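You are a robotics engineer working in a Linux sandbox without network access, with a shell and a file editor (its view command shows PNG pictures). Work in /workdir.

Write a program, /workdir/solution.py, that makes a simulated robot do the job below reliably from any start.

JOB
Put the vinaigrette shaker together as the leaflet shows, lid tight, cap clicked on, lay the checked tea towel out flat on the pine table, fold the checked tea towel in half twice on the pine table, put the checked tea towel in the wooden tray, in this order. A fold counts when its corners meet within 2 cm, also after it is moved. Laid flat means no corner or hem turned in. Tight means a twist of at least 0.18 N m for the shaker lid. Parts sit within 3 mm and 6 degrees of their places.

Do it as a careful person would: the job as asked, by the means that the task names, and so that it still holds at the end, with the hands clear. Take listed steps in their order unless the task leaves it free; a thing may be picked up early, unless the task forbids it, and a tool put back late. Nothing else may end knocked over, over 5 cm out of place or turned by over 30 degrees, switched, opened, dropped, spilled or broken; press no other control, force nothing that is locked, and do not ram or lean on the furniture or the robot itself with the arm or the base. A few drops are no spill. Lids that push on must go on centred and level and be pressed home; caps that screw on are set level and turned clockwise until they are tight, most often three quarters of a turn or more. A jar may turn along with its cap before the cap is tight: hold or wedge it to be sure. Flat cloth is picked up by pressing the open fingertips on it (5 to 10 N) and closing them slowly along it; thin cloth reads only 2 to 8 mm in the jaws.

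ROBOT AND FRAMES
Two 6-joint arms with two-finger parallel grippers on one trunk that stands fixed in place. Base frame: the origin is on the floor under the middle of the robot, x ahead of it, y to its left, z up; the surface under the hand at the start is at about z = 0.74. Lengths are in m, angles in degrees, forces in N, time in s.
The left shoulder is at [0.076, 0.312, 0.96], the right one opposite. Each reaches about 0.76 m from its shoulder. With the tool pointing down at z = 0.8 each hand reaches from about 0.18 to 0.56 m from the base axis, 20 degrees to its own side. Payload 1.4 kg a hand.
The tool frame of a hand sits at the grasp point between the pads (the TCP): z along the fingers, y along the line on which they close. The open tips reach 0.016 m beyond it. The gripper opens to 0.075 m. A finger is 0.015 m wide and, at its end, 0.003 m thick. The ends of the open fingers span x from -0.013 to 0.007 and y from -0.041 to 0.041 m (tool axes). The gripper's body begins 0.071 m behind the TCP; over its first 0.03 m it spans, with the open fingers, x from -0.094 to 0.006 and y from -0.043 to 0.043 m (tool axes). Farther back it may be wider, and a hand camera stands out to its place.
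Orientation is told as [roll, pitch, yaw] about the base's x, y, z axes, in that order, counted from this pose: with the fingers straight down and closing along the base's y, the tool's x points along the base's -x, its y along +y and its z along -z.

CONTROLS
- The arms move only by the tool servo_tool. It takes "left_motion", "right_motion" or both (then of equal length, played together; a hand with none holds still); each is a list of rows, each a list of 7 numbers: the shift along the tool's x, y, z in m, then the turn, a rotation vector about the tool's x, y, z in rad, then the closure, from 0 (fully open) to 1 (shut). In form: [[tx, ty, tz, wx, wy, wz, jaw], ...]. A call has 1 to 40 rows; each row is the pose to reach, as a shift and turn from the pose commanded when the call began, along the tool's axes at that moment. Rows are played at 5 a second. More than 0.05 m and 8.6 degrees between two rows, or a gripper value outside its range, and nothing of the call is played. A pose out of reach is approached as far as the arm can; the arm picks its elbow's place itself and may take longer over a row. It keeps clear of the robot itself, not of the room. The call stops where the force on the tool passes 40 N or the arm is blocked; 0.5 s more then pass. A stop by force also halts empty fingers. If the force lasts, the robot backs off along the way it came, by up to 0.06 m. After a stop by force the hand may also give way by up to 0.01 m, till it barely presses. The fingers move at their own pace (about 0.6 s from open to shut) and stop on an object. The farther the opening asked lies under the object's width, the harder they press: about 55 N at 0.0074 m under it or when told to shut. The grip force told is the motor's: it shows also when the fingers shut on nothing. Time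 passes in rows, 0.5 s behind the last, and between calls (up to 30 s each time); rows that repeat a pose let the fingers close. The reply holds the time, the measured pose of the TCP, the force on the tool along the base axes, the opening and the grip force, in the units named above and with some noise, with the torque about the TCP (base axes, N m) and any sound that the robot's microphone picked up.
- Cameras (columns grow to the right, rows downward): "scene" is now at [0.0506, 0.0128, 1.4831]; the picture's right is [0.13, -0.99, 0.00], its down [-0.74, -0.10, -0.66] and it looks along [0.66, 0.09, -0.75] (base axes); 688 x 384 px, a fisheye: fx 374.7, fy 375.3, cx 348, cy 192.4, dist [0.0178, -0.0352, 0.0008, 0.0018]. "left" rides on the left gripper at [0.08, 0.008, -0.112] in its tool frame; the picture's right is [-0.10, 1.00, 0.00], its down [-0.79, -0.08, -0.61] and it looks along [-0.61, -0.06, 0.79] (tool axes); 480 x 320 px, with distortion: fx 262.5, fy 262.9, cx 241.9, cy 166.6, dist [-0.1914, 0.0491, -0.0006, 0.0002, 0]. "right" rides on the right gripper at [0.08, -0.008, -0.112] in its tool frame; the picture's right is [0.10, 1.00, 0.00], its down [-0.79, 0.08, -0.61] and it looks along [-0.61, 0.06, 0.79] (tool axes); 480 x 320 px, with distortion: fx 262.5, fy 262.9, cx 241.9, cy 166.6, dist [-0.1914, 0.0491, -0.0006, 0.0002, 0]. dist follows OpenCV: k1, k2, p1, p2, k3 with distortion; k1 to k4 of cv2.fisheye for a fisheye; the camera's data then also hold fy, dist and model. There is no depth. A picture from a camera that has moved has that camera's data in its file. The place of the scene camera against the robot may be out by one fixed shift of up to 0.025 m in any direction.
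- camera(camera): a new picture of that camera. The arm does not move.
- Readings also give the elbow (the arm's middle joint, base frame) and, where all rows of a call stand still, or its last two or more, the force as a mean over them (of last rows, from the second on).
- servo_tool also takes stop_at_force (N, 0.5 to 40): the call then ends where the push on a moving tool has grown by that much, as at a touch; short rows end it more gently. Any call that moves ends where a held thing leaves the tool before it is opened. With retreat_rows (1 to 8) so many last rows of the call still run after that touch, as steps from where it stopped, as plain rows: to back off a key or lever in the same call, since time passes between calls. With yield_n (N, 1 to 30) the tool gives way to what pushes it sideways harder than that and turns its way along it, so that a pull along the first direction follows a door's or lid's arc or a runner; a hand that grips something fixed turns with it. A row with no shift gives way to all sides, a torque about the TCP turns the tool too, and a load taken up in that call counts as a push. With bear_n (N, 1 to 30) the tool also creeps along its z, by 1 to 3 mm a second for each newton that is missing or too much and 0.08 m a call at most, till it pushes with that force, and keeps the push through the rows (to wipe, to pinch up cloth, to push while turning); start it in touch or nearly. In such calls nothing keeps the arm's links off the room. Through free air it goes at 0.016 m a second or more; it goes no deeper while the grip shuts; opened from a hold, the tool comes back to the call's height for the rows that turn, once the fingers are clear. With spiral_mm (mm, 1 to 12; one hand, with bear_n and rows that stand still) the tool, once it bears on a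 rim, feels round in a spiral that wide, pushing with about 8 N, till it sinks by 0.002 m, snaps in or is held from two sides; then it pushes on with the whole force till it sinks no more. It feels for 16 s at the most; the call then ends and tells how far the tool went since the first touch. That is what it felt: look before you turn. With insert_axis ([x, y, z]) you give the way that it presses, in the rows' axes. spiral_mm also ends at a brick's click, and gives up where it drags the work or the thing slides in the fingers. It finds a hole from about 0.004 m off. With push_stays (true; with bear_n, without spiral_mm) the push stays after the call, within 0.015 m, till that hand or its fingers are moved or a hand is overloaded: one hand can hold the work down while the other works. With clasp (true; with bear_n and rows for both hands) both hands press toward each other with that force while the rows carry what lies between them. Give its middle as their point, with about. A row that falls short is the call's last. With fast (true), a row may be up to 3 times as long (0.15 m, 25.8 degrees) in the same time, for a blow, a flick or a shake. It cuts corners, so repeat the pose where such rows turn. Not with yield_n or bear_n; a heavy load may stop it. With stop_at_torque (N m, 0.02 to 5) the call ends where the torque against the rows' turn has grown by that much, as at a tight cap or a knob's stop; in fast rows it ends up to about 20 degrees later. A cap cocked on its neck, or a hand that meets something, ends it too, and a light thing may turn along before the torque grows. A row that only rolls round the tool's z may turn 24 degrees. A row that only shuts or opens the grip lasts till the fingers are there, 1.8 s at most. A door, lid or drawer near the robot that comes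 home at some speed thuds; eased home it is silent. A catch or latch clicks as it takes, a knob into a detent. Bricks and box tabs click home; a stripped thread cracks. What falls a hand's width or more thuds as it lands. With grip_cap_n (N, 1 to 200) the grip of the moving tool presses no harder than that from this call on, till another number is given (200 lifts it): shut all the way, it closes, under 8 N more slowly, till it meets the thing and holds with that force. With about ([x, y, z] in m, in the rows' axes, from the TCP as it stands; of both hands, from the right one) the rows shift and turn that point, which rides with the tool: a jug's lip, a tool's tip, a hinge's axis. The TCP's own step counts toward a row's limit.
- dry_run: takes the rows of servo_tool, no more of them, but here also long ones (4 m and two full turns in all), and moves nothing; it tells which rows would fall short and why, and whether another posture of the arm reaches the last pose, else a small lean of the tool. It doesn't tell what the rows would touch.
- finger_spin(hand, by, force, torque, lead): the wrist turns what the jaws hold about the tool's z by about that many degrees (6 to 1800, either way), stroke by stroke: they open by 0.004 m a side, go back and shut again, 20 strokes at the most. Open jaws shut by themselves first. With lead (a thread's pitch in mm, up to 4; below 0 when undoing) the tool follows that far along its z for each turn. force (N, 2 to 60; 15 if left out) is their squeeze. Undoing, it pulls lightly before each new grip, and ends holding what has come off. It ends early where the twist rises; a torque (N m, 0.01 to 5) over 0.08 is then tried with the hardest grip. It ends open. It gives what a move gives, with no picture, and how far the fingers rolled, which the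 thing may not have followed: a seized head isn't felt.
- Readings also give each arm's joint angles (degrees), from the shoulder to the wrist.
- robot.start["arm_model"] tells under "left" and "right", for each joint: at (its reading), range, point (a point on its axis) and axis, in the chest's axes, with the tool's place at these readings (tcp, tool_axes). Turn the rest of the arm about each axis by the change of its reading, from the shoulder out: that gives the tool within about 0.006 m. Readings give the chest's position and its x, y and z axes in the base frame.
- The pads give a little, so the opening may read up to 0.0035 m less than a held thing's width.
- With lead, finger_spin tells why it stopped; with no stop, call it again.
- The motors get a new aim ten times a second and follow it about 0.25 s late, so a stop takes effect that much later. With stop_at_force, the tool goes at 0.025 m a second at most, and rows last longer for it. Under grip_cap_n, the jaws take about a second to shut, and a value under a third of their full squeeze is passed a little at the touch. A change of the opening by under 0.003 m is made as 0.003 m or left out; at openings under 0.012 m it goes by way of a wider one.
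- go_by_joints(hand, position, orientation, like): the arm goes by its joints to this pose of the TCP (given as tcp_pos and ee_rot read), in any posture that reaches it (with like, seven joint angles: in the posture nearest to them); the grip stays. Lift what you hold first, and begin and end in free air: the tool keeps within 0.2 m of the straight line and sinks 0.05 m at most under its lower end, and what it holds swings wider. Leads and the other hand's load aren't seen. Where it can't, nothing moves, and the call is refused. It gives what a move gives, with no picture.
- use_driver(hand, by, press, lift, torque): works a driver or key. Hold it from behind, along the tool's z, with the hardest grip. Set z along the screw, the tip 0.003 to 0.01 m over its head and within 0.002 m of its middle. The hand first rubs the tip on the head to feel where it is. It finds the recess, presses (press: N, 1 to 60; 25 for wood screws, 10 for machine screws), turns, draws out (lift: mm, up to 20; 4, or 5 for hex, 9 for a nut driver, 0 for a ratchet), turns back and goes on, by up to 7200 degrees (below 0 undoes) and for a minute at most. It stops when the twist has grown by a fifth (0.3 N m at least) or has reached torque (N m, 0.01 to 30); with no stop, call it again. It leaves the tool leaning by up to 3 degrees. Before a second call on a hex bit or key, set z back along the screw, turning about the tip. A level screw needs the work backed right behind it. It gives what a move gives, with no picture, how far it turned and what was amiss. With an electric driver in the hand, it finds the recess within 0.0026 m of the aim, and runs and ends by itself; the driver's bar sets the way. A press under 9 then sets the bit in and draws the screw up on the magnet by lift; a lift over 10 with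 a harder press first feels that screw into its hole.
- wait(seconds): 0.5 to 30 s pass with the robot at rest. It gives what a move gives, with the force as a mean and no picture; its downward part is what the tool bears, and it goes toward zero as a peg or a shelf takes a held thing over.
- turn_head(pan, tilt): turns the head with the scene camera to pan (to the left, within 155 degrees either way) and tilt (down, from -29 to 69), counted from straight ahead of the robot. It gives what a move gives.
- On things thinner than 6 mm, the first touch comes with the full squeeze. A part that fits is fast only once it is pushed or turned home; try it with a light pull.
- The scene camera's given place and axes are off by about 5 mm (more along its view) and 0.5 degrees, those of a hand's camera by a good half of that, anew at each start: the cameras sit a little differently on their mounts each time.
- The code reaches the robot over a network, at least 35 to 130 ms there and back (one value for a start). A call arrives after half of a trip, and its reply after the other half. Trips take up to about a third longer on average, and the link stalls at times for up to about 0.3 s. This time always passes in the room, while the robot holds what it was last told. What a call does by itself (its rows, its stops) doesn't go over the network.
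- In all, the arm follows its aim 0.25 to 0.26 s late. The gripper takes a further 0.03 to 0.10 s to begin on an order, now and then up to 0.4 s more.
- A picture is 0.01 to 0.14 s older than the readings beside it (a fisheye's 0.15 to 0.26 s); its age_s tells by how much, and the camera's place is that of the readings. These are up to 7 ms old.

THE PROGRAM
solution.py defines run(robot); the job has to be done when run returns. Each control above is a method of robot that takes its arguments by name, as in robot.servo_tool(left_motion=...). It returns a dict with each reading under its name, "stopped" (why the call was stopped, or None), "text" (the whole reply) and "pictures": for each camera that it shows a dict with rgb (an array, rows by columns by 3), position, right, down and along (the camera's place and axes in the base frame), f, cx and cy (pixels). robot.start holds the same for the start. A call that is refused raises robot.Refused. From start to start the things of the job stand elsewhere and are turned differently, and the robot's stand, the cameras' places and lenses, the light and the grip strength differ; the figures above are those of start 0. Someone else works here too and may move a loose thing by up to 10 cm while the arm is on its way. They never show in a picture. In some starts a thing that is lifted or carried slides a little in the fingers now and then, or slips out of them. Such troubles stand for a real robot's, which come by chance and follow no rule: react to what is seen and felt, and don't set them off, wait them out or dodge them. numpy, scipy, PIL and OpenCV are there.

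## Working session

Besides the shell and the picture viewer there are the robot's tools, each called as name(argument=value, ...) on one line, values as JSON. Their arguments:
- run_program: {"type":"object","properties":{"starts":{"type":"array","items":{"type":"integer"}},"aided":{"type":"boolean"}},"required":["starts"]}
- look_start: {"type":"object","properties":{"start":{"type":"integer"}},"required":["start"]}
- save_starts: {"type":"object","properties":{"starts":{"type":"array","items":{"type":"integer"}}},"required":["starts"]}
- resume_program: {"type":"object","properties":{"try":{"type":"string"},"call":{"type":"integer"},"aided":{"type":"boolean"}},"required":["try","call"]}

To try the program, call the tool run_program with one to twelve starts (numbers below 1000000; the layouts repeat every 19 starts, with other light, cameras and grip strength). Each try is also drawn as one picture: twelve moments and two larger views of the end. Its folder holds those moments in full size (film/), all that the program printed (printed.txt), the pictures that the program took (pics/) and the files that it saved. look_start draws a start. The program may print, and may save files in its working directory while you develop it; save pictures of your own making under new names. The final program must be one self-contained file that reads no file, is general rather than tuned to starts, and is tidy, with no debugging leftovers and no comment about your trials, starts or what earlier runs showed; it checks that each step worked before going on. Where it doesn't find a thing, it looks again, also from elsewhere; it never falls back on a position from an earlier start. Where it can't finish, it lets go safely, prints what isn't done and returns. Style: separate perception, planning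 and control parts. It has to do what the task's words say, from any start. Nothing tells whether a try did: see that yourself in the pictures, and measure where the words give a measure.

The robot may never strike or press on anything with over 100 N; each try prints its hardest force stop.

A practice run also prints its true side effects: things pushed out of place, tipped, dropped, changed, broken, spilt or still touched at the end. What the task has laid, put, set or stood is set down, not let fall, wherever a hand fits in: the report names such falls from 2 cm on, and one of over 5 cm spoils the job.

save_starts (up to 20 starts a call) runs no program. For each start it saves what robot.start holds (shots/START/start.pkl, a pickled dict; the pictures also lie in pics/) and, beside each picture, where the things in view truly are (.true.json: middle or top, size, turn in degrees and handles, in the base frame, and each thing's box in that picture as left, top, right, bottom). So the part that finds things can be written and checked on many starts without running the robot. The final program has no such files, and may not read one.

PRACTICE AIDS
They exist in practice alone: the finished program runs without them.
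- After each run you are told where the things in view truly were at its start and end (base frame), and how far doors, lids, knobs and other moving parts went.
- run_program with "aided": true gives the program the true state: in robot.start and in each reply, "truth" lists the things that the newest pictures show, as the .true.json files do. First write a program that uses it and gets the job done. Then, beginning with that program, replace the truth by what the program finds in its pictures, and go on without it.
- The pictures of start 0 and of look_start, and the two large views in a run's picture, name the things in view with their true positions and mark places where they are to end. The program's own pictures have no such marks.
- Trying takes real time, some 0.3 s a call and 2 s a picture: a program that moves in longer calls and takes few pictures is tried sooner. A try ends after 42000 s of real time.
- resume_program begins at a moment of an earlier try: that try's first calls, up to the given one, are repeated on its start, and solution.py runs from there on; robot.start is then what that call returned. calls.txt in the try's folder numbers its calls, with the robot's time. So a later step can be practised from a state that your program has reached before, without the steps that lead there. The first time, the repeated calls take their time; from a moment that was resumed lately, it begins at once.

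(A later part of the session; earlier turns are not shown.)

```bash
cd /workdir/dev; cat src/40_control.py src/32_cloth_planning.py
```

```text
# ======================================================================================
# Control
# ======================================================================================

class Arm:
    """One arm: its calibration, its last reading, and the aim that its servo holds."""

    def __init__(self, name, start):
        self.name = name
        self.side = 1 if name == "left" else -1
        self.chain = Chain(self.side)
        self.errors = np.zeros(9)
        self.read(start)
        self.rated_mount = self.chain.forward(self.q).inverse().then(camera_pose(start["pictures"][name]))
        self.mount = self.rated_mount
        self.aim, self.goal = self.q.copy(), self.q.copy()
        self.course = np.zeros(6)
        self.trim = np.zeros((2, 6))
        self.unsure = np.ones(6, bool)
        self.gap = self.opening
        self.load = np.zeros(3)

    def read(self, reply):
        axes = Rotation.from_euler("xyz", reply[self.name + "_ee_rot"], degrees=True).as_matrix()
        self.q = self.chain.inverse(Pose(vec(reply[self.name + "_tcp_pos"]), axes @ FINGERS_DOWN))
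        self.force = vec(reply.get(self.name + "_mean force", reply[self.name + "_force"]))
        self.torque = vec(reply[self.name + "_torque"])
        self.opening = reply[self.name + "_opening"]

    @property
    def pose(self):
        return self.chain.true_pose(self.q, self.errors)

    @property
    def target(self):
        """The pose that the arm was last sent to."""
        return self.chain.true_pose(self.goal, self.errors)

    def joints_for(self, pose):
        return self.chain.reading_for(pose, self.errors)

    def margin(self, pose):
        return self.chain.margin(self.joints_for(pose))

    def outward(self, point):
        """The bearing of a point from this arm's base."""
        return bearing(point - self.chain.base)

    def lead(self, q, course):
        """What the aim has to be ahead by for joints that move the way of `course`."""
        trim = np.where(course > 0, self.trim[0], self.trim[1])
        return course * self.chain.play(q) + abs(course) * trim

    def learn(self, run_in):
        """After a move through free air, takes in how far the joints really trailed."""
        moved = (run_in * self.course > 0.5) & (abs(self.course) > 0.99)
        miss = np.where(moved, self.aim - self.q - self.lead(self.q, self.course), 0)
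        astray = self.unsure | (abs(miss) > 1)
        self.aim = self.aim - np.where(astray, miss, 0)
        for row, way in enumerate((self.course > 0, self.course < 0)):
            self.trim[row] = np.clip(self.trim[row] + np.where(way & ~astray, 0.7 * miss, 0), -1, 1)
        self.unsure &= ~moved

    def lose_aim(self):
        """The robot has set a new aim by itself: it is guessed from the force on the tool."""
        self.aim = self.q + self.chain.deflection(self.q, -self.force * (norm(self.force) > 4))
        self.goal = self.q.copy()
        self.course, self.load = np.zeros(6), np.zeros(3)
        self.unsure[:] = True


@dataclass
class Step:
    """One row for one arm: joint angles, the opening, and the force that the tool pushes with."""
    q: np.ndarray
    gap: float
    push: np.ndarray


class Rig:
    """Moves the arms to true poses and takes pictures with true camera poses."""

    ROW_SHIFT, ROW_TURN = 0.048, 8.3

    def __init__(self, robot):
        self.robot = robot
        self.left, self.right = self.arms = Arm("left", robot.start), Arm("right", robot.start)
        self.scene_error = np.zeros(6)
        self.sounds = []
        RIG[0] = self  #DBG

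    def other(self, arm):
        return self.left if arm is self.right else self.right

    def call(self, name, **arguments):
        reply = getattr(self.robot, name)(**arguments)
        for arm in self.arms:
            arm.read(reply)
        self.sounds += [line for line in reply["text"].splitlines() if line.startswith("heard")]
        return reply

    def look(self, arm=None):
        """A picture by this arm's camera, or by the scene camera."""
        name = arm.name if arm else "scene"
        picture = self.robot.camera(camera=name)["pictures"][name]
        if arm is None:
            return View(picture, corrected(camera_pose(picture), self.scene_error))
        arm.q = arm.chain.inverse(camera_pose(picture).then(arm.rated_mount.inverse()))
        return View(picture, arm.pose.then(arm.mount), arm.q, arm.pose)

    def play(self, tracks, hold=2, free=True, **options):
        """Plays tracks of equal length, {arm: [Step]}. Tells whether a stop asked for in `options` came."""
        rows = {arm: self._rows(arm, steps + steps[-1:] * hold) for arm, steps in tracks.items()}
        rows = self._refined(rows)
        count = len(next(iter(rows.values()))) - 1
        for first in range(0, count, 40):
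            batch = {arm: track[first:first + 41] for arm, track in rows.items()}
            motions = {arm.name + "_motion": self._relative(arm, track) for arm, track in batch.items()}
            for arm, track in batch.items():
                arm.aim, arm.course, step = track[-1]
                arm.goal, arm.gap, arm.load = step.q, step.gap, step.push
            if self._servo(list(batch), motions, options):
                return True
            for arm, track in batch.items():
                if "bear_n" in options:
                    arm.lose_aim()
                elif free and hold and first + 40 >= count and not arm.load.any() and norm(arm.force) < 4:
                    arm.learn(arm.goal - track[max(len(track) - hold - 5, 0)][2].q)
        return False

    def _servo(self, arms, motions, options):
        reply = self.call("servo_tool", **motions, **options)
        stopped = reply["stopped"]
        if stopped or "out of reach" in reply["text"]:
            for arm in arms:
                arm.lose_aim()
        if max(map(float, re.findall(r"short by ([\d.]+) m", reply["text"])), default=0) > 0.012:
            raise Trouble("the arm fell short of its way")
        if stopped and "left the tool" in stopped:
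            raise Dropped(stopped)
        if stopped and not {"stop_at_force", "stop_at_torque"} & set(options):
            raise Trouble(f"the arm was stopped: {stopped}")
        return bool(stopped)

    @staticmethod
    def _rows(arm, steps):
        """The aims that make the soft, sticky joints pass through the steps."""
        rows, course, last = [(arm.aim, arm.course, Step(arm.goal, arm.gap, arm.load))], arm.course, arm.goal
        for step in steps:
            course = np.clip(course + (step.q - last) / 0.06, -1, 1)
            last = step.q
            aim = step.q + arm.lead(step.q, course) + arm.chain.deflection(step.q, step.push)
            rows.append((np.clip(aim, Chain.LOW + 0.5, Chain.HIGH - 0.5), course, step))
        return rows

    def _refined(self, rows):
        """Splits rows that are longer than the servo takes."""
        parts = 1
        for arm, track in rows.items():
            poses = [arm.chain.forward(row[0]) for row in track]
            sizes = [max(norm(b.p - a.p) / self.ROW_SHIFT, norm(rotvec_of(a.R.T @ b.R)) / self.ROW_TURN)
                     for a, b in zip(poses, poses[1:])]
            parts = np.maximum(parts, np.ceil(sizes)).astype(int)
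        return {arm: track[:1] + [(a[0] + (b[0] - a[0]) * k / n, b[1], b[2])
                                  for a, b, n in zip(track, track[1:], parts) for k in range(1, n + 1)]
                for arm, track in rows.items()}

    def _relative(self, arm, track):
        origin = arm.chain.forward(track[0][0]).inverse()
        rows = []
        for aim, _, step in track[1:]:
            pose = origin.then(arm.chain.forward(aim))
            closure = min(max(1 - step.gap / WIDEST, 0), 1)
            rows.append(vec(pose.p, np.radians(rotvec_of(pose.R)), closure).tolist())
        return rows

    def follow(self, routes, pace=0.03, gap=None, push=None, least=1, **options):
        """Takes the arms together along {arm: [Pose]}, by their joints from pose to pose."""
        knots = {}
        for arm, poses in routes.items():
            joints = [arm.joints_for(pose) for pose in poses]
            if min(arm.chain.margin(q) for q in joints) < 0:
                raise Trouble(f"a pose is out of the {arm.name} arm's reach")
            knots[arm] = np.array([arm.goal] + joints)
        lengths = np.max([[self._length(arm, a, b, pace) for a, b in zip(q, q[1:])]
                          for arm, q in knots.items()], axis=0)
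        marks = np.r_[0, np.cumsum(lengths + 1e-6)]
        count = max(least, math.ceil(marks[-1]) + (marks[-1] > 2))
        shares = np.arange(1, count + 1) / count
        places = marks[-1] * (shares - 0.06 * np.sin(2 * np.pi * shares))
        tracks = {}
        for arm, q in knots.items():
            joints = np.array([np.interp(places, marks, column) for column in q.T]).T
            end_gap = arm.gap if gap is None else gap
            end_push = np.zeros(3) if push is None else push[arm]
            tracks[arm] = [Step(row, arm.gap + (end_gap - arm.gap) * share, arm.load + (end_push - arm.load) * share)
                           for row, share in zip(joints, shares)]
        return self.play(tracks, **options)

    @staticmethod
    def _length(arm, a, b, pace):
        """The number of rows that the way between two postures takes."""
        poses = [arm.chain.forward(a + (b - a) * share) for share in (0, 0.5, 1)]
        return sum(max(norm(v.p - u.p) / pace, norm(rotvec_of(u.R.T @ v.R)) / 5.8) for u, v in zip(poses, poses[1:]))

    def straight(self, goals, **options):
        """Takes the tools together in straight lines to {arm: Pose}."""
        count = max(math.ceil(max(norm(pose.p - arm.target.p) / 0.02, norm(rotvec_of(arm.target.R.T @ pose.R)) / 8))
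                    for arm, pose in goals.items()) or 1
        return self.follow({arm: [arm.target.toward(pose, k / count) for k in range(1, count + 1)]
                            for arm, pose in goals.items()}, **options)

    def settle(self, goals, within=0.001, tries=6, way=-UP):
        """Works off what friction has left between the tools and {arm: Pose}, across `way`.

        Tiny moves stick and slip, so the joints back off and ease in again, from the side that
        suits a further move along `way`.
        """
        for attempt in range(tries + 1):
            tracks = {}
            for arm, pose in goals.items():
                wanted, error = arm.joints_for(pose), pose.p - arm.pose.p
                if norm(error - 0.7 * way * (error @ way)) > within * (1 + attempt / 8) or abs(wanted - arm.q).max() > 1:
                    run_in = wanted - arm.joints_for(pose.shifted(-0.008 * way))
                    run_in = np.where(run_in < -0.1, -1, 1) * np.clip(abs(run_in), 0.8, 2)
                    tracks[arm] = [Step(wanted - run_in * share, arm.gap, np.zeros(3))
                                   for share in (1.0, 1.1, 1.1, 1.1, 1.03, 0.55, 0.22, 0.07, 0)]
            trace("settle", [round(1000 * norm((pose.p - arm.pose.p)[:2]), 1) for arm, pose in goals.items()], level=2)  #DBG
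            if not tracks or attempt == tries:
                break
            self.play(tracks)

    def nudge(self, goals):
        """Moves the aims of pressing tools a little, by just as much as takes their targets to {arm: Pose}."""
        motions = {}
        for arm, pose in goals.items():
            change = arm.joints_for(pose) - arm.goal
            track = [(arm.aim + change * share, arm.course, Step(arm.goal, arm.gap, arm.load)) for share in (0, 1, 1, 1, 1)]
            arm.aim, arm.goal = arm.aim + change, arm.goal + change
            motions[arm.name + "_motion"] = self._relative(arm, track)
        self._servo(list(goals), motions, {})

    def grip(self, arms, gap, rows=1, hold=2, **options):
        """Sets the opening while the arms keep their aims."""
        motions = {}
        for arm in arms:
            gaps = np.linspace(arm.gap, gap, rows + 1)[1:].tolist() + [gap] * hold
            motions[arm.name + "_motion"] = [[0.0] * 6 + [min(max(1 - g / WIDEST, 0), 1)] for g in gaps]
            arm.gap = gap
        self._servo(arms, motions, options)

    def relax(self, *arms):
        """Stops pushing, where the tools are."""
        self.follow({arm: [arm.pose] for arm in arms}, least=3, free=False)

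    def travel(self, arm, pose, height=OVERHEAD, **options):
        """Goes up, over everything at this height, and down to a pose; short ways stay as low as their ends."""
        if norm((pose.p - arm.target.p)[:2]) < 0.02:
            height = max(pose.p[2], arm.target.p[2])
        if arm.target.p[2] < height - 0.02:
            top = overhead(arm, arm.target, height)
            self.straight({arm: top}, hold=0)
        self.follow({arm: [overhead(arm, pose, height), pose]}, **options)


TIPS = vec(-0.001, 0, 0.016)
USUAL_TOWEL = (0.34, 0.48)


def plan_spread(layout, size=USUAL_TOWEL):
    """Where the towel is to lie, with a long hem toward the robot: off the tray, and off the board if it can be."""
    options, paper = [], cKDTree(WORKTOP.points(0)[layout.leaflet][:, :2])
    tray, board = (slab.outline(0.02)[0] for slab in (layout.tray, layout.board))
    for y, yaw in itertools.product(np.arange(-0.25, 0.1, 0.005), range(-8, 9, 2)):
        near = 0.217 + size[1] / 2 * abs(heading(yaw)[1])
        spread = Slab(vec(near + size[0] / 2, y), yaw, size)
        wants = (3 * (0.03 - spread.distance(tray).min()), 0.025 - spread.distance(board).min(),
                 2 * (0.08 - paper.query(spread.outline(0.03)[0])[0].min()))
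        options.append((np.square(np.maximum(wants, 0)).sum() + (yaw / 300) ** 2 + (y / 30) ** 2, spread))
    return best(options)


def room_beyond(layout, spread):
    """How far from the middle of its place, away from the robot, the towel may hang without touching the leaflet."""
    paper = (WORKTOP.points(0)[layout.leaflet][:, :2] - spread.centre) @ spread.axes.T
    ahead = paper[abs(paper[:, 1]) < spread.size[1] / 2 + 0.02, 0]
    return min(ahead.min(initial=1.0) - 0.015, 0.615 - spread.centre[0])


def tips_at(point, axes):
    """The tool's pose in which the fingertips stand on a point."""
    return Pose(point - axes @ TIPS + UP * 0.007 * abs(axes[2, 0]), axes)


def yaw_of(pose):
    """The yaw that a tool would have if it were swung to point down."""
    return bearing(-(rotation_between(pose.R[:, 2], -UP) @ pose.R[:, 0]))


@dataclass
class Station:
    """Where a hand that carries cloth is to have its fingertips, and its yaw.

    `lean` is the level vector, in degrees, along which it would like to point its fingers.
    """
    point: np.ndarray
    yaw: float
    lean: np.ndarray

    def toward(self, other, share):
        return Station(*(a + (b - a) * share for a, b in zip(vars(self).values(), vars(other).values())))

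    @property
    def fingers(self):
        return rotation(np.cross(self.lean, UP)) @ -UP


UPRIGHT = np.zeros(3)


def station_of(arm):
    """The station of an arm's target. The yaw is counted on from the arm's outward bearing."""
    pose, out = arm.target, arm.outward(arm.target.p)
    lean = unit(at_height(pose.R[:, 2], 0)) * angle_between(pose.R[:, 2], -UP)
    return Station(pose.to_base(TIPS), out + wrap(yaw_of(pose) - out), lean)


def subdivided(ways):
    """The ways, {arm: [Station]}, from where the arms are and in short steps that they take together."""
    ways = {arm: [station_of(arm)] + way for arm, way in ways.items()}
    counts = np.max([[math.ceil(max(norm(b.point - a.point) / 0.04, abs(b.yaw - a.yaw) / 15, 0.5))
                      for a, b in zip(way, way[1:])] for way in ways.values()], axis=0)
    return {arm: [a.toward(b, k / count) for a, b, count in zip(way, way[1:], counts) for k in range(1, count + 1)]
            for arm, way in ways.items()}


def strain(arms, postures, stations):
    """How much {arm: joint angles} miss {arm: Station} and crowd the robot itself, as residuals."""
    residuals, balls = [], {arm: arm.chain.balls(postures.get(arm, arm.goal)) for arm in arms}
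    for arm, station in stations.items():
        pose = arm.chain.true_pose(postures[arm], arm.errors)
        body = pose.to_base(BODY_CORNERS)
        residuals += [(pose.to_base(TIPS) - station.point) / 0.0002, wrap(yaw_of(pose) - station.yaw) / 2,
                      (pose.R[:, 2] - station.fingers) / 0.4,
                      np.maximum(10 - np.minimum(postures[arm] - Chain.LOW, Chain.HIGH - postures[arm]), 0) / 1.5,
                      np.maximum(0.012 - body_gaps(balls[arm]), 0) / 0.002,
                      np.maximum(0.012 - np.minimum(platform_gaps(body), body[:, 2] - TABLE - TRAY_HEIGHT), 0) / 0.002]
    return vec(*residuals, np.maximum(0.04 - ball_gaps(*balls.values()).min(0), 0) / 0.004)


def plan_carry(arms, ways):
    """The poses along {arm: [Station]}. The hands lean as far as reach and the room between them call for."""
    tracks, routes, count = subdivided(ways), {arm: [] for arm in ways}, len(ways)
    low, high = np.tile(Chain.LOW + 2, count), np.tile(Chain.HIGH - 2, count)
    joints = np.clip(vec(*(arm.goal for arm in tracks)), low + 0.1, high - 0.1)
    for stations in zip(*tracks.values()):
        stations, last = dict(zip(tracks, stations)), joints
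        joints = least_squares(lambda q: vec(strain(arms, dict(zip(tracks, q.reshape(-1, 6))), stations), (q - last) / 40),
                               last, bounds=(low, high), x_scale=10, ftol=1e-3, max_nfev=25).x
        for (arm, station), q in zip(stations.items(), joints.reshape(-1, 6)):
            routes[arm].append(arm.chain.true_pose(q, arm.errors))
            if norm(routes[arm][-1].to_base(TIPS) - station.point) > 0.03:
                raise Trouble(f"the {arm.name} arm does not reach {np.round(station.point, 2)}")
    return routes


def plan_pinch(arms, arm, point, yaws, room, gap):
    """A pose with both fingertips level on a point, at one of the yaws, a list of (cost, yaw); or None."""
    options, point = [], at_height(point, TABLE + BOARD_HEIGHT * (room.layout.board.distance(point) < gap / 3))
    for (cost, yaw), pitch in itertools.product(yaws, (0, 8, -8, 16, -16, 24, -24, 32, -32, 40, -40)):
        pose = tips_at(point, tool_axes(yaw, pitch))
        cost += abs(pitch) / 16 + awkwardness(arm, pose, room, gap)
        if cost < math.inf:
            spare = min(arm_gap(arms, {arm: each}) for each in (pose, pose.raised(0.04)))
            options.append((cost + 8 * max(1 - spare / 0.04, 0) if spare > 0.005 else math.inf, pose))
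    return best(options)


def astride(corner, facing=None):
    """The yaws at which the fingers stand on either side of a corner; by choice with the camera
    over the cloth if `facing` is true, and on the other side if it is false."""
    inward = bearing(corner.inward)
    return [(abs(turn) / 12 + 6 * (facing is not None and facing != (side == 180)), inward + side + turn)
            for side in (0, 180) for turn in (0, 15, -15, 30, -30, 45, -45)]


@dataclass
class Bite:
    """How a corner is taken. One fingertip pins it, `depth` in from the hem that is to be carried and `side` in
    from the other; the second, `gap` away, pushes the cloth up against it, `slant` degrees off square to that hem."""
    depth: float
    side: float
    slant: float
    gap: float

    def pin(self, corner, normal):
        """The pinned place, given the bearing that leads from the carried hem into the cloth."""
        return corner.tip + self.depth * heading(normal) + self.side * heading(normal + 90 * handedness(corner, normal))

    def way(self, corner, normal):
        return heading(normal + self.slant * handedness(corner, normal))


def handedness(corner, normal):
    return np.sign(wrap(bearing(corner.inward) - normal))


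SQUARE, SKEW, SIDEWAYS = Bite(0.044, 0.022, 0, 0.056), Bite(0.039, 0.039, 45, 0.062), Bite(0.022, 0.044, 90, 0.056)


def draping(height, tension=0.045):
    """How far short of its end a hand is that holds cloth at this height without dragging what lies already."""
    hanging = math.sqrt(height * height + 2 * height * tension)
    return hanging - tension * math.asinh(hanging / tension)


def laying(length, tension=0.012):
    """The (distance, height) stations of a hand that lays hanging cloth of this length out from its free hem."""
    heights = [height for height in np.arange(length - 0.03, 0.02, -0.045)]
    return [(-0.02, length + 0.025)] + [(length - draping(height, tension), height) for height in heights]
```

```bash
cd /workdir/dev; cat src/26_cloth.py; cat src/50_job.py; cat v9.py z.py
```

```text
CLOTH = Grid((0.15, 0.72), (-0.76, 0.5), 0.002)
CLOTH_LEVEL = TABLE + 0.002
CHECK = 0.04


@dataclass
class Corner:
    """A corner of the cloth's outline: its tip, its bisector and the angle between its sides."""
    tip: np.ndarray
    inward: np.ndarray
    angle: float = 90


def contour_of(mask, grid):
    """The outline of a mask, anticlockwise, with a point every millimetre."""
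    contours, _ = cv2.findContours(mask.astype(np.uint8), cv2.RETR_EXTERNAL, cv2.CHAIN_APPROX_NONE)
    if not contours or cv2.contourArea(max(contours, key=len)) * grid.cell ** 2 < 4e-4:
        return np.zeros((0, 2))
    points = ndimage.gaussian_filter1d(grid.place(max(contours, key=len)[:, 0, ::-1]), 1.2, axis=0, mode="wrap")
    points = np.vstack([points, points[:1]])
    marks = np.r_[0, np.cumsum(norm(np.diff(points, axis=0)))]
    points = np.array([np.interp(np.arange(0, marks[-1], 0.001), marks, column) for column in points.T]).T
    return points if cross2(points, np.roll(points, -1, 0)).sum() > 0 else points[::-1]


def line_through(points):
    """A point on the line that fits the points best, and its direction from first to last."""
    way = np.linalg.svd(points - points.mean(0), full_matrices=False)[2][0]
    return points.mean(0), way * np.sign(way @ (points[-1] - points[0]))


def corners_of(contour, reach=35, bluntest=135):
    """The jutting corners of a contour, judged by `reach` millimetres of each side."""
    if len(contour) < 3 * reach:
        return []
    back, ahead = (unit(np.roll(contour, shift, 0) - contour) for shift in (reach, -reach))
    angles = np.degrees(np.arctan2(cross2(ahead, back), (ahead * back).sum(1))) % 360
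    corners = []
    for index in np.flatnonzero((angles == ndimage.minimum_filter1d(angles, reach + 1, mode="wrap")) & (angles < bluntest)):
        (a, u), (b, v) = (line_through(contour.take(index + way * np.arange(6, reach + 1), 0, mode="wrap"))
                          for way in (1, -1))
        tip = a + u * cross2(b - a, v) / max(cross2(u, v), 1e-6)
        if norm(tip - contour[index]) > 0.008:
            tip, u, v = contour[index], ahead[index], back[index]
        corners.append(Corner(vec(tip, TABLE), vec(unit(u + v), 0), angle_between(u, v)))
    return corners


def checks_in(red, mask, grid):
    """The middles of the red squares in which the towel's stripes cross."""
    red = ndimage.gaussian_filter(red, 0.0028 / grid.cell)
    peaks = np.argwhere((red == ndimage.maximum_filter(red, round(0.016 / grid.cell) | 1)) & mask & (red > 0.2))
    peaks = peaks[((peaks > 0) & (peaks < np.array(red.shape) - 1)).all(1)]
    if not len(peaks):
        return np.zeros((0, 2))
    peaks = peaks[red[tuple(peaks.T)] > 0.62 * np.percentile(red[tuple(peaks.T)], 80)]
    middle = red[tuple(peaks.T)]
    sides = np.array([[red[tuple((peaks + way * step).T)] for step in np.eye(2, dtype=int)] for way in (-1, 1)])
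    return grid.place(peaks + ((sides[1] - sides[0]) / np.maximum(4 * middle - 2 * sides.sum(0), 1e-6)).T)


class Weave:
    """A run of checks that belong to one unbroken piece of the cloth, grown from one of them.

    `weft` holds their places on the cloth itself and `points` those on the table.
    """

    def __init__(self, checks, seed, yaw, slack=0.007):
        self.weft, self.points = np.zeros((0, 2)), np.zeros((0, 2))
        if not len(checks):
            return
        tree, self.axes = cKDTree(checks), np.array([heading(yaw)[:2], heading(yaw + 90)[:2]])
        taken = {(0, 0): tree.query(seed[:2])[1]}
        while len(taken) > len(self.points):
            self.weft, self.points = CHECK * np.array(list(taken)), checks[list(taken.values())]
            for cell in sorted({(i + a, j + b) for i, j in taken for a, b in ((1, 0), (-1, 0), (0, 1), (0, -1))} - set(taken)):
                miss, index = tree.query(self.place(CHECK * vec(cell)))
                if miss < slack and index not in taken.values():
                    taken[cell] = index

    def _near(self, spot):
        """The affine map from the cloth to the table that holds about a spot on the cloth."""
        offsets = self.weft - spot
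        weights = 1 / (1 + (norm(offsets) / 0.05) ** 4)
        design = np.c_[offsets, np.ones(len(offsets))]
        stiff = np.diag([1, 1, 0]) * 2e-4 * weights.max()
        return np.linalg.solve(design.T * weights @ design + stiff,
                               design.T * weights @ self.points + stiff[:, :2] @ self.axes)

    def place(self, spot):
        """Where a spot of the cloth lies on the table."""
        return self._near(spot)[2]

    def spot(self, place):
        """Which spot of the cloth lies at a place on the table."""
        spot = self.weft[np.argmin(norm(self.points - place[:2]))]
        for _ in range(2):
            local = self._near(spot)
            spot = spot + np.linalg.solve(local[:2].T, place[:2] - local[2])
        return spot


class Cloth:
    """The towel as one view shows it, taken to lie on the table."""

    def __init__(self, view, layout, grid=CLOTH):
        colours = Colours(view)
        self.grid, self.mask = grid, layout.towel(view, grid)
        self.contour = contour_of(self.mask, grid)
        self.area = self.mask.sum() * grid.cell ** 2
        self.checks = checks_in(view.from_above(colours.red, grid, CLOTH_LEVEL), self.mask, grid)
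        shown = view.from_above((~colours.dark).astype(np.float32), grid) > 0.9
        shown[[0, -1]] = shown[:, [0, -1]] = False
        self.shown = grown(shown, -round(0.006 / grid.cell))
        self.corners = [corner for corner in corners_of(self.contour) if self.shows(corner.tip[None])[0]]

    def shows(self, points):
        """Which of the points are in the picture and not behind a gripper."""
        return ndimage.map_coordinates(self.shown, self.grid.cells(points).T, order=0)

    def corner_near(self, guess, within):
        """The corner that is most like an expected one, or None."""
        return best((norm(corner.tip - guess.tip) + angle_between(corner.inward, guess.inward) / 3000, corner)
                    for corner in self.corners
                    if norm(corner.tip - guess.tip) < within and angle_between(corner.inward, guess.inward) < 60)

    def edge_offset(self, start, along, outward, span, within=0.02):
        """How far the outline lies outward of an expected edge, over a span of its length; or None."""
        offsets = self.contour - start[:2]
        course = unit(np.roll(self.contour, -5, 0) - np.roll(self.contour, 5, 0))
        on_edge = (abs(offsets @ along[:2] - np.mean(span)) < np.ptp(span) / 2) & (abs(offsets @ outward[:2]) < within)
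        on_edge &= (cross2(outward, course) > 0.85) & self.shows(self.contour)
        return np.median(offsets[on_edge] @ outward[:2]) if on_edge.sum() > 8 else None

    def corner_at(self, guess, within=0.02):
        """An expected square corner, moved onto each of its two sides that shows. Tells how many do."""
        sides = heading(bearing(guess.inward) + 45), heading(bearing(guess.inward) - 45)
        offsets = [self.edge_offset(guess.tip, along, -inward, (0.008, 0.045), within) for along, inward in (sides, sides[::-1])]
        shift = sum(-inward * (offset or 0) for inward, offset in zip(sides[::-1], offsets))
        return replace(guess, tip=guess.tip + shift), sum(offset is not None for offset in offsets)

    def tip_toward(self, way, near=None, within=1.0):
        """The part of the outline that juts out farthest this way, or None."""
        points = self.contour if near is None else self.contour[norm(self.contour - near[:2]) < within]
        if not len(points):
            return None
        tip = vec(points[np.argmax(points @ way[:2])], TABLE)
        cells = self.grid.points(TABLE)[self.mask]
        return Corner(tip, unit(cells[norm(cells - tip) < 0.035].mean(0) - tip))

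    def weave_at(self, corner, slack=0.007):
        """The checks that run on from a corner, along its sides."""
        return Weave(self.checks, corner.tip + 0.035 * corner.inward, bearing(corner.inward) - 45, slack)


def weave_yaw(checks, about):
    """The bearing of the stripes that run nearest to the bearing `about`."""
    pairs = cKDTree(checks).query_pairs(1.15 * CHECK, output_type="ndarray")
    steps = (checks[pairs[:, 1]] - checks[pairs[:, 0]]) @ (1, 1j)
    return about + wrap(np.angle((steps ** 4).sum(), deg=True) / 4 - about, 90)


class Sheet:
    """Cloth that lies as a rectangle, open or folded, measured on the weave of its top layer."""

    def __init__(self, cloth, yaw):
        if len(cloth.checks) < 9:
            raise Trouble("the towel's checks do not show")
        self.cloth, self.yaw = cloth, weave_yaw(cloth.checks, yaw)
        self.weave = Weave(cloth.checks, cloth.checks.mean(0), self.yaw)
        rim = np.array([self.weave.spot(point) for point in cloth.contour[::3]])
        low, high = np.percentile(rim, (4, 96), axis=0)
        shares = (2 * rim - low - high) / (high - low)
        low, high = np.array([[np.median(rim[side * shares[:, axis] >= abs(shares).max(1), axis]) for axis in (0, 1)]
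                              for side in (-1, 1)])
        self.middle, self.size = (low + high) / 2, high - low
        self.rim = rim - self.middle

    def at(self, along, across):
        """Where the spot lies that is so far from the middle, along the stripes of `yaw` and to their left."""
        return vec(self.weave.place(self.middle + (along, across)), TABLE)

    def corner(self, along, across):
        """The corner on these sides, each 1 or -1, of the middle."""
        tip = self.at(along * self.size[0] / 2, across * self.size[1] / 2)
        return Corner(tip, -unit(along * heading(self.yaw) + across * heading(self.yaw + 90)))

    def seen_again(self, point, cloth):
        """Where a point of the sheet lies in a closer view of the cloth, or None if that view differs."""
        near = self.weave.points[norm(self.weave.points - point[:2]) < 0.075]
        if min(len(near), len(cloth.checks)) < 3:
            return None
        shifts = cloth.checks[cKDTree(cloth.checks).query(near)[1]] - near
        alike = shifts[norm(shifts - np.median(shifts, axis=0)) < 0.004]
        return point + vec(alike.mean(0), 0) if len(alike) >= 3 else None


def patch(point, reach=0.1):
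    return Grid((point[0] - reach, point[0] + reach), (point[1] - reach, point[1] + reach), 0.001)


# ======================================================================================
# The job
# ======================================================================================

def park(rig, *arms):
    rig.follow({arm: [parking(arm)] for arm in arms or rig.arms}, pace=0.04, gap=WIDEST)


def calibrate(rig):
    """Calibrates arms and cameras. Returns the table's layout and the views of the board."""
    park(rig)
    rig.call("turn_head", pan=0, tilt=58)
    overview = rig.look()
    board, tray = find_board(overview), find_tray(overview)
    if board is None or tray is None:
        raise Trouble("the board or the tray is not to be seen")
    fit = Calibration(rig.arms, board, tray)
    fit.add(None, overview, fit.BOARD, fit.TRAY)
    tours = {rig.right: [(pose, fit.TRAY) for pose in tray_viewpoints(rig.right, tray)], rig.left: []}
    for arm, tour in tours.items():
        for pose, slab in tour + [(pose, fit.BOARD) for pose in board_viewpoints(arm, board)]:
            rig.follow({arm: [pose]}, hold=3)
            fit.add(arm, rig.look(arm), slab)
        park(rig, arm)
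    fit.solve((40, 25, 12, 6), [fit.BOARD])
    fit.solve((16, 10, 6, 3, 3), [fit.BOARD, fit.TRAY])
    trace("calibrated", fit.x.round(1), [fit.support(arm) for arm in (None, *rig.arms)])  #DBG
    keep("fit", rig.arms, board, tray)  #DBG
    rig.scene_error = fit.scene_error(fit.x)
    for arm in rig.arms:
        arm.errors, arm.mount = fit.errors(arm, fit.x), fit.mount(arm, fit.x)
    for shot in fit.shots:
        shot.view.pose = fit.camera(shot.arm, shot.view, fit.x)
    layout = Layout(overview, fit.slab(fit.BOARD, fit.x), fit.slab(fit.TRAY, fit.x))
    return layout, [shot.view for shot in fit.shots if fit.BOARD in shot.cues]
from env import *
import sys
def mark(v):
    im=np.ascontiguousarray(v.rgb).copy(); t=v.truth.get('checked tea towel')
    for k,c in enumerate(t['own_corners'] if t else []):
        p=v.project(np.array(c)).astype(int); cv2.circle(im,tuple(map(int,p)),2,(0,0,255),-1); cv2.putText(im,str(k),(int(p[0])+4,int(p[1])-4),0,0.45,(0,0,255),1)
    return im
if __name__=='__main__':
    ims=[]
    for a in sys.argv[1].split(','):
        r,lo,hi=a.split(':'); L=load_log(r); vs=[v for v in L['views'] if int(lo)<=v.call<=int(hi) and (not v.fisheye or len(sys.argv)>4)]; print([v.call for v in vs])
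        ims+=[mark(v)[50:370,150:630] if v.fisheye else mark(v) for v in vs]
    show(ims,int(sys.argv[2]),float(sys.argv[3]))
"""z.py RUN:call[,RUN:call...] cols : zoomed views"""
from env import *
from v9 import mark
ims=[]; logs={}
for a in sys.argv[1].split(','):
    r,calls=a.split(':'); L=load_log(r)
    for v in L['views']:
        if str(v.call) in calls.split('+'):
            ims.append(cv2.resize(mark(v)[110:350,170:530] if v.fisheye else mark(v)[0:240,60:420],(600,400),interpolation=cv2.INTER_CUBIC))
show(ims,int(sys.argv[2]),float(sys.argv[3]) if len(sys.argv)>3 else 1.0)
```

```bash
cd /workdir/dev; ls ../runs | tail -12; ./t.sh 081_start62 220 | head -60; python3 v9.py 081_start62:380:430 3 1.0 s
```

```text
071_start62
072_start62
073_start62
074_start62
075_start62
076_start62
077_start62
078_start62
079_start62
080_start62
081_start62
082_start62
[380] sheet [365, 502] -1.3 [414, -44, 740]
[380] pair [(-91, 0), (89, 0)] 0.209
[383] again left [1, 1, 0]
[384] again right [-3, 0, 0]
[392] pressed [([-3, 0, -3], (16.1)), ([0, 1, 8], (16.8))]
[395] level left [(-0.94, -22), (-1.15, -6), (-1.15, -2), (-1.24, -2)] 16.7
[395] level right [(-0.18, 25), (0.41, 22), (0.9, 23), (1.88, 0)] 16.6
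[396] miss left [[-3, -6], [-1, -4]]
[397] miss right [[-1, 1], [4, 4]]
[403] pressed [([-4, 0, -3], (16.8))]
[407] level left [(-0.93, -30), (-1.54, 25), (-1.54, 20), (-1.44, 18), (-1.34, 11)] 20
[408] miss left [[0, -2, 1], [3, 3]]
[410] miss left [[3, 1, 3], [0, 3]]
[411] miss right [[2, -2, 0], [3, -3, 3]]
[413] ridge [[257, -293, 3], [270, 205, 1], [569, 201, 1], [543, -292, 1]] []
[413] [0.0024, 0.0026]
[413] checkpoint held1
[413] carry 0.208 [(3, 3, -91, 0), (3, 3, 89, 0)]
[415] lifted [[395, -298, 47], [418, 196, 22], [405, 212, 53], [441, -264, 37]] []
[415] carry 0.222 [(16, 16, -90, 0), (15, 15, 90, 0)]
[417] hang [[572, -305, 52], [571, 189, 19], [558, 204, 50], [625, -260, 51]] []
[417] [array([-3.6,  0.8, -1. ]), array([-4.6, -0.4, -1.6])]
[417] carry 0.194 [(11, 4, -90, 0), (10, 3, 90, 0)]
[420] landed [[470, -304, 2], [513, 192, 14], [489, 209, 1], [498, -283, 1]] [([-6, 5, -2], {}), ([3, -1, 0], {})]
[420] c1-c0 [43, 496, 12] c2-c3 [-9, 492, 0] c3-c0 [28, 21, -1] max 513 513 open 0.47 top 0.766
[423] opened [[469, -304, 2], [513, 192, 13], [488, 209, 1], [497, -283, 1]] [([-6, 4, -1], {}), ([2, -2, 1], {})]
[427] fold1 c1-c0 [44, 496, 11] c2-c3 [-10, 492, 0] c3-c0 [28, 21, -1] max 513 513 open 0.49 top 0.777
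[427] checkpoint fold1
[428] sheet [185, 501] 1 [416, -42, 740]
[433] pressed [([-2, 0, 1], (4.8)), ([-2, 9, 7], (6.0))]
[434] [array([ 3.9, -0. ,  6.2]), array([-4.6, -2.2,  1.2])]
[438] turned c1-c0 [-227, 432, 3] c2-c3 [-279, 405, 7] c3-c0 [12, 34, -1] max 514 514 open 0.5 top 0.777
[438] checkpoint turned
[380, 383, 384, 396, 397, 408, 410, 411, 413, 415, 417, 419, 420, 422, 423, 427, 428]
```

View /workdir/view/a.png

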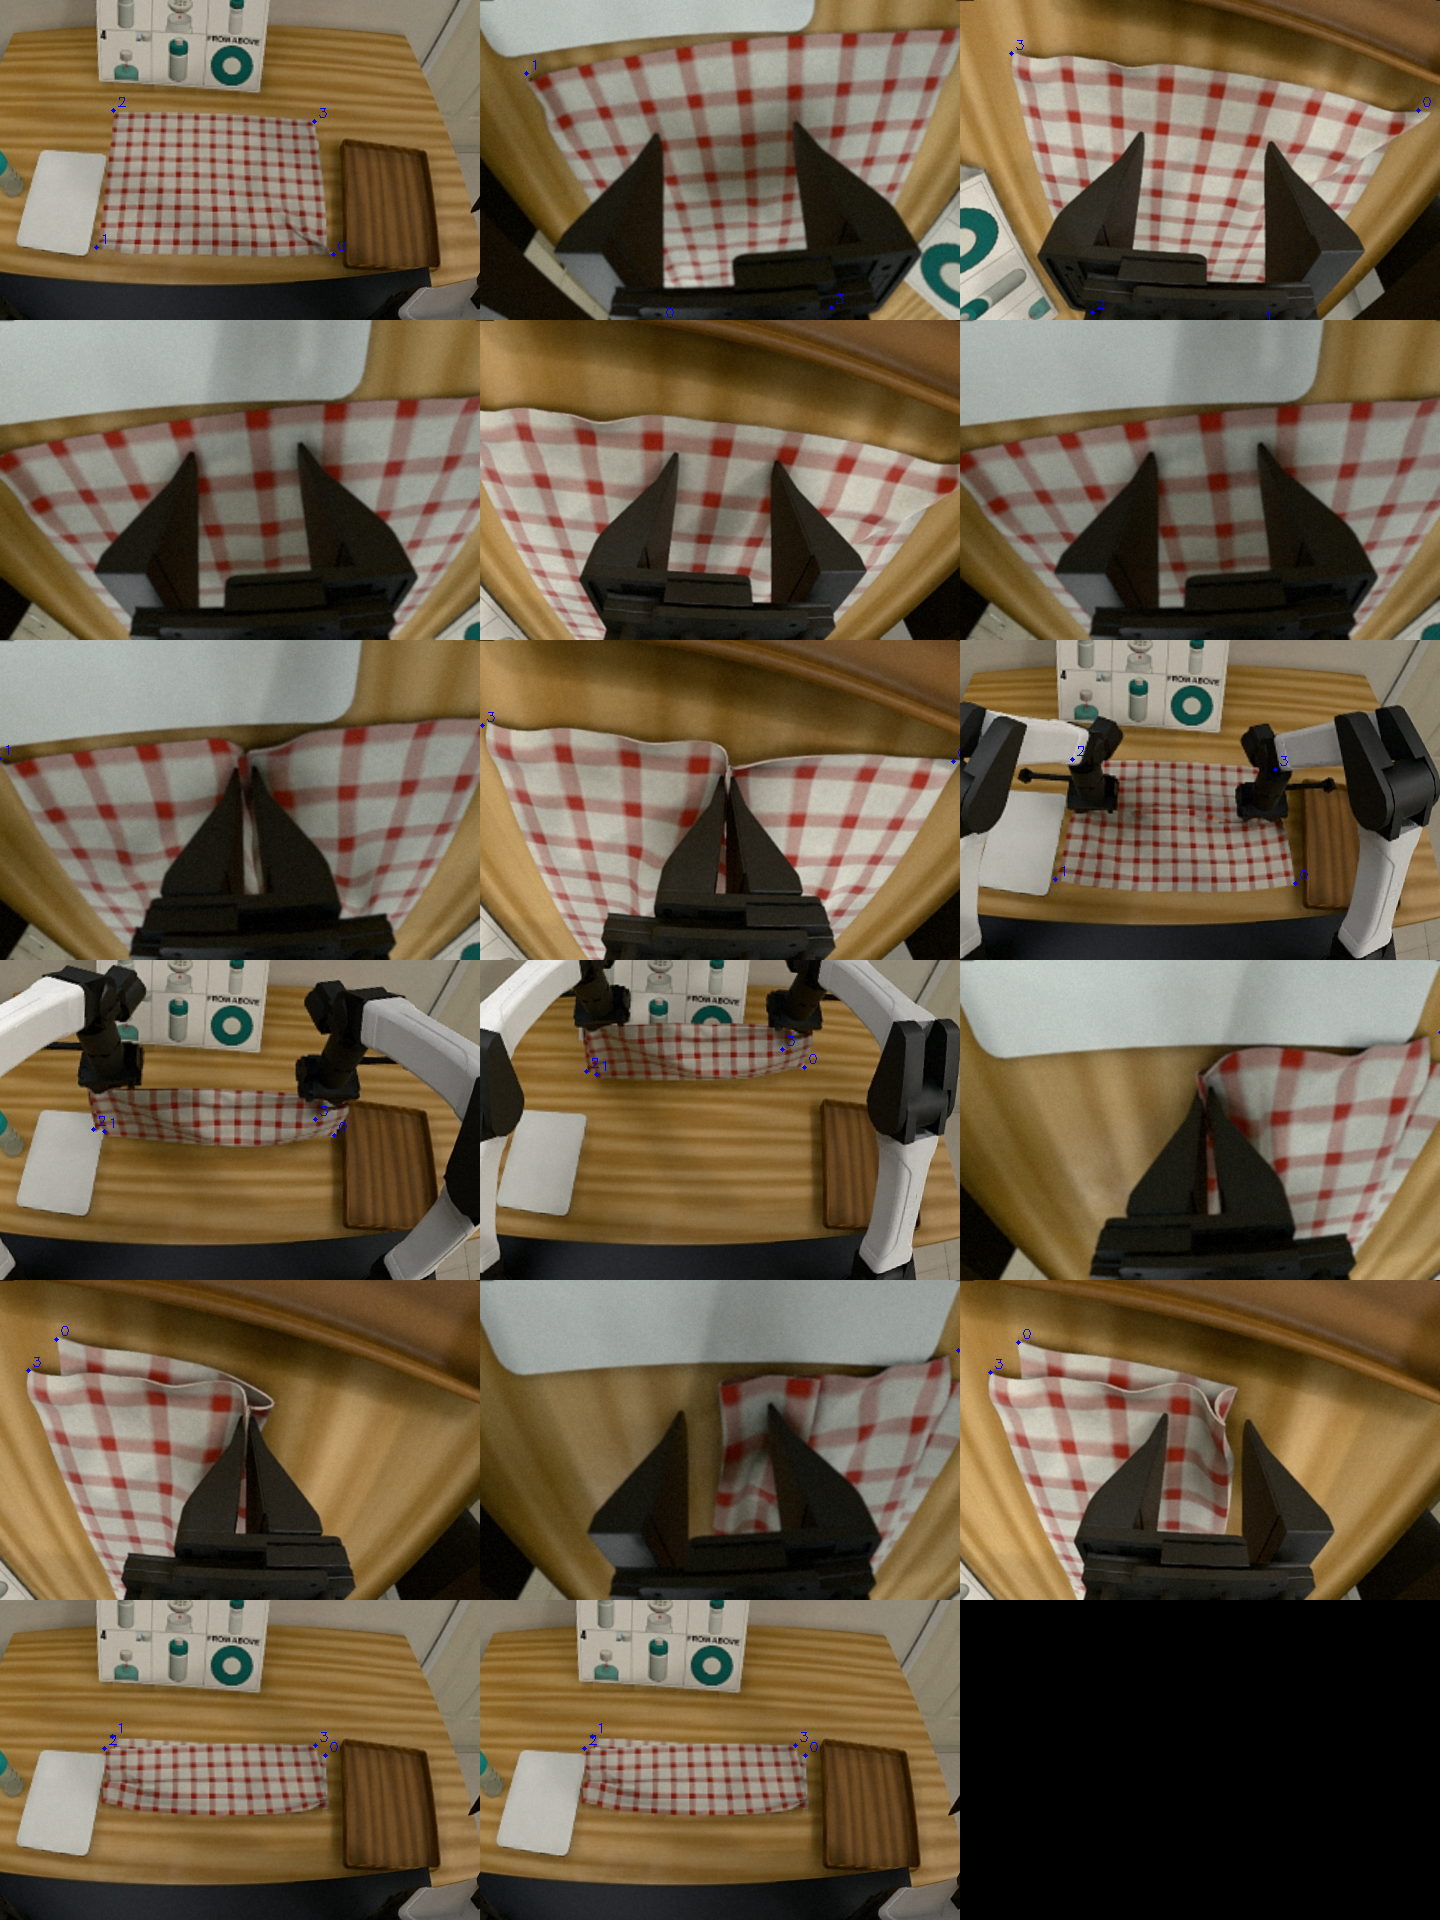

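```bash
cd /workdir/runs; for r in $(ls | awk -F_ '$1>=31 && $1<=80'); do echo "== $r"; grep -E "c1-c0|fold" $r/trace.txt 2>/dev/null | grep -v checkpoint | tail -2 | cut -c1-170; done
```

```text
== 031_start62
[413] fold1 open 0.47 top 0.777 [ 0.244 -0.28   0.741] [0.268 0.213 0.741] [0.262 0.187 0.752] [ 0.239 -0.271  0.743] sides [494.  29. 459.  10.] diag [467. 485.] Slab(ce
[427] fold2 open 0.22 top 0.784 [0.262 0.188 0.779] [0.263 0.193 0.741] [0.258 0.157 0.746] [0.264 0.199 0.747] sides [38. 37. 42. 34.] diag [45.  9.] Slab(centre=array([
== 032_start62
== 033_start62
== 034_start62
== 035_start62
[399] laid c2-c1 [9, 3, 7] c3-c0 [13, 4, -3] c1-c0 [-3, 497, -5] max 500 open 0.47
[404] fold1 c2-c1 [13, 3, 9] c3-c0 [13, 4, -3] c1-c0 [21, 494, -5] max 498 open 0.5
== 036_start62
== 037_start62
== 038_start62
== 039_start62
== 040_start62
[426] laid c1-c0 [-87, 227, 0] c2-c3 [81, 153, 3] c3-c0 [5, 4, 0] max 243 open 0.33 top 0.781
[431] fold2 c1-c0 [-87, 227, 0] c2-c3 [81, 153, 4] c3-c0 [5, 4, 0] max 243 open 0.33 top 0.778
== 041_start62
== 042_start62
[417] fold1 c1-c0 [15, 7, -5] c2-c3 [0, 12, 0] c3-c0 [340, -52, -9] max 344 open 0.48 top 0.762
[429] c1-c0 [15, 7, -5] c2-c3 [0, 12, 0] c3-c0 [340, -52, -9] max 344 open 0.48 top 0.762
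== 043_start62
[410] landed c1-c0 [-2, -9, 1] c2-c3 [-21, -35, -7] c3-c0 [34, 339, 13] max 350 open 0.46 top 0.769 moved [[-3, 6, -5], [0, 4, 0]] [[-1, 2, 3], [-2, 1, 14]]
[415] fold1 c1-c0 [-12, 3, 2] c2-c3 [-13, -41, -11] c3-c0 [28, 344, 11] max 345 open 0.47 top 0.769
== 044_start62
[419] landed c1-c0 [-8, 6, 20] c2-c3 [-3, -25, -4] c3-c0 [20, 343, 11] max 344 open 0.46 top 0.767 moved [[-2, 3, -5], [-1, 2, -3]] [[-5, 0, 7], [-7, 6, 12]]
[424] fold1 c1-c0 [-18, 8, 8] c2-c3 [0, -23, -5] c3-c0 [13, 353, 9] max 353 open 0.48 top 0.77
== 045_start62
[443] laid c1-c0 [-61, 153, -1] c2-c3 [72, 210, -1] c3-c0 [-27, 35, 0] max 249 open 0.28 top 0.783
[448] fold2 c1-c0 [-61, 153, -1] c2-c3 [71, 210, -1] c3-c0 [-26, 35, 0] max 249 open 0.28 top 0.782
== 046_start62
== 047_start62
== 048_start62
== 049_start62
== 050_start62
[443] laid c1-c0 [-38, 137, 0] c2-c3 [87, 247, 11] c3-c0 [-30, -30, 0] max 262 open 0.31 top 0.782
[448] fold2 c1-c0 [-38, 137, 0] c2-c3 [87, 247, 11] c3-c0 [-30, -30, 0] max 262 open 0.31 top 0.783
== 051_start62
[447] laid c1-c0 [-43, 217, 5] c2-c3 [51, 211, 3] c3-c0 [25, 5, -1] max 229 open 0.3 top 0.795
[452] fold2 c1-c0 [-40, 217, 5] c2-c3 [51, 211, 3] c3-c0 [27, 5, 0] max 230 open 0.3 top 0.793
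== 052_start62
== 053_start62
== 054_start62
[445] laid c1-c0 [5, 6, -2] c2-c3 [25, 5, 9] c3-c0 [-17, 11, 5] max 27 open 0.25 top 0.781
[450] fold2 c1-c0 [5, 6, -2] c2-c3 [24, 5, 11] c3-c0 [-17, 11, 4] max 27 open 0.26 top 0.78
== 055_start62
[449] laid c1-c0 [-80, 160, -4] c2-c3 [99, 215, 6] c3-c0 [-29, -11, -4] max 237 open 0.34 top 0.793
[454] fold2 c1-c0 [-81, 161, -3] c2-c3 [98, 215, 7] c3-c0 [-29, -11, -3] max 236 open 0.35 top 0.791
== 056_start62
[457] laid c1-c0 [-61, 246, 1] c2-c3 [97, 176, 7] c3-c0 [-14, 21, -3] max 253 open 0.33 top 0.781
[462] fold2 c1-c0 [-63, 246, 0] c2-c3 [94, 176, 7] c3-c0 [-13, 21, -3] max 254 open 0.34 top 0.781
== 057_start62
== 058_start62
[469] laid c1-c0 [-17, 199, 4] c2-c3 [96, 151, 4] c3-c0 [-11, 25, -2] max 200 open 0.28 top 0.783
[474] fold2 c1-c0 [-18, 199, 4] c2-c3 [98, 150, 5] c3-c0 [-11, 25, -3] max 200 open 0.31 top 0.783
== 059_start62
[462] hang c1-c0 [5, 16, -6] c2-c3 [8, 3, -25] c3-c0 [32, 21, 19] max 47 open 0.07 top 0.993 [72, 66, 66, 91]
[464] laid c1-c0 [-2, 15, -4] c2-c3 [17, 3, 13] c3-c0 [1, 16, 13] max 37 open 0.24 top 0.775
== 060_start62
[454] laid c1-c0 [-12, 144, -1] c2-c3 [44, 163, 8] c3-c0 [12, 3, -1] max 175 open 0.27 top 0.782
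[460] fold2 c1-c0 [-14, 145, 0] c2-c3 [45, 163, 9] c3-c0 [9, 4, 0] max 176 open 0.28 top 0.781
== 061_start62
[457] laid c1-c0 [6, 5, 0] c2-c3 [23, 3, 11] c3-c0 [-16, -4, 4] max 26 open 0.23 top 0.78
[463] fold2 c1-c0 [6, 5, 0] c2-c3 [24, 4, 12] c3-c0 [-15, -4, 4] max 27 open 0.26 top 0.78
== 062_start62
[417] sheet [371, 251] c1-c0 [4, 9, 0] c2-c3 [4, -10, 3] c3-c0 [349, -41, 1] max 357 open 0.49 top 0.763
== 063_start62
[472] landed c1-c0 [-93, 250, 18] c2-c3 [68, 246, 7] c3-c0 [-90, 62, -13] max 309 open 0.29 top 0.781 moved [[1, -2, 1], [0, 0, 0], [1, 5, -7]] [[0, -2, 7], [1, 0, 13]]
[479] fold2 c1-c0 [-104, 276, 9] c2-c3 [84, 241, 4] c3-c0 [-100, 69, -9] max 310 open 0.32 top 0.781
== 064_start62
[491] in c1-c0 [-8, 4, 1] c2-c3 [-5, 28, 13] c3-c0 [1, -26, 4] max 31 top 0.776
[497] stowed c1-c0 [-8, 4, 1] c2-c3 [-5, 27, 14] c3-c0 [1, -25, 3] max 31 top 0.776
== 065_start62
[380] sheet [365, 502] c1-c0 [21, 482, -15] c2-c3 [29, 494, 0] c3-c0 [335, -11, -16] max 605 top 0.76
== 066_start62
[471] opened c1-c0 [42, -6, -4] c2-c3 [15, -27, 2] c3-c0 [353, 20, -4] max 368 top 0.757
[475] fold1 c1-c0 [42, -6, -4] c2-c3 [17, -27, 0] c3-c0 [352, 20, -3] max 369 top 0.758
== 067_start62
[512] r1 c1-c0 [44, -5, 0] c2-c3 [19, -24, -3] c3-c0 [348, 51, 1] max 368 top 0.756
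[528] r2 c1-c0 [44, -8, 0] c2-c3 [19, -24, -3] c3-c0 [348, 40, 1] max 367 top 0.756
== 068_start62
[433] sheet [367, 251] c1-c0 [4, 9, 0] c2-c3 [4, -10, 2] c3-c0 [350, -28, 0] max 356 top 0.762
[465] landed c1-c0 [-156, 164, 17] c2-c3 [4, -8, -1] c3-c0 [9, -5, -2] max 246 top 0.77 moved [[-3, -8, -6], [-2, -10, -3]] [[2, 0, 12], [0, 0, 15]]
== 069_start62
[433] moved c1-c0 [4, 9, 0] c2-c3 [4, -10, 2] c3-c0 [350, -35, 0] max 357 top 0.762
== 070_start62
[471] landed c1-c0 [-4, 13, -3] c2-c3 [5, -6, 0] c3-c0 [29, -8, -1] max 47 top 0.774 moved [[25, 3, 0], [28, 1, 1]] tips [-5, 14, 13] {0: [14, -20, -6], 1: [10, -7, -9], 
[478] fold2 c1-c0 [11, 17, 2] c2-c3 [5, -4, -1] c3-c0 [53, -20, -18] max 66 top 0.779
== 071_start62
== 072_start62
[471] landed c1-c0 [2, 6, -16] c2-c3 [3, -8, 2] c3-c0 [31, -11, -29] max 47 top 0.779 moved [[-2, 0, 3], [0, -3, 3]] tips [6, 1, 16] {0: [0, -13, 21], 1: [2, -7, 5], 2: [
[479] fold2 c1-c0 [-25, 16, -1] c2-c3 [1, -7, 0] c3-c0 [-4, 0, -8] max 33 top 0.774
== 073_start62
== 074_start62
[481] fold2 c1-c0 [-25, 15, 1] c2-c3 [2, -7, -1] c3-c0 [-5, -1, -6] max 33 top 0.774
== 075_start62
[380] sheet [365, 502] -1.3 c1-c0 [21, 482, -15] c2-c3 [29, 494, 0] c3-c0 [335, -11, -16] max 605 605 open 0.95 top 0.76
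[425] fold1 c1-c0 [45, 5, -2] c2-c3 [7, -14, -12] c3-c0 [345, 23, 11] max 352 352 open 0.44 top 0.78
== 076_start62
[380] sheet [365, 502] -1.3 c1-c0 [21, 482, -15] c2-c3 [29, 494, 0] c3-c0 [335, -11, -16] max 605 605 open 0.95 top 0.76
[428] fold1 c1-c0 [15, 486, -7] c2-c3 [27, 493, 0] c3-c0 [134, -8, -16] max 511 511 open 0.55 top 0.764
== 077_start62
[412] c1-c0 [-21, 498, 2] c2-c3 [-35, 493, 0] c3-c0 [18, 12, 0] max 505 505 open 0.49 top 0.768
[419] fold1 c1-c0 [-16, 495, 2] c2-c3 [-30, 490, 0] c3-c0 [18, 12, 0] max 502 502 open 0.49 top 0.766
== 078_start62
[436] c1-c0 [19, 2, -5] c2-c3 [26, 65, -7] c3-c0 [6, -50, 3] max 70 70 open 0.24 top 0.777
[442] fold2 c1-c0 [19, 1, -5] c2-c3 [26, 66, -8] c3-c0 [6, -51, 3] max 71 71 open 0.25 top 0.771
== 079_start62
[421] c1-c0 [90, 71, -4] c2-c3 [-20, -6, 5] c3-c0 [342, -80, -4] max 351 351 open 0.48 top 0.765
[428] fold1 c1-c0 [89, 74, -4] c2-c3 [-20, -6, 6] c3-c0 [341, -78, -4] max 350 350 open 0.49 top 0.769
== 080_start62
[380] sheet [365, 502] -1.3 c1-c0 [21, 482, -15] c2-c3 [29, 494, 0] c3-c0 [335, -11, -16] max 605 605 open 0.95 top 0.76
```

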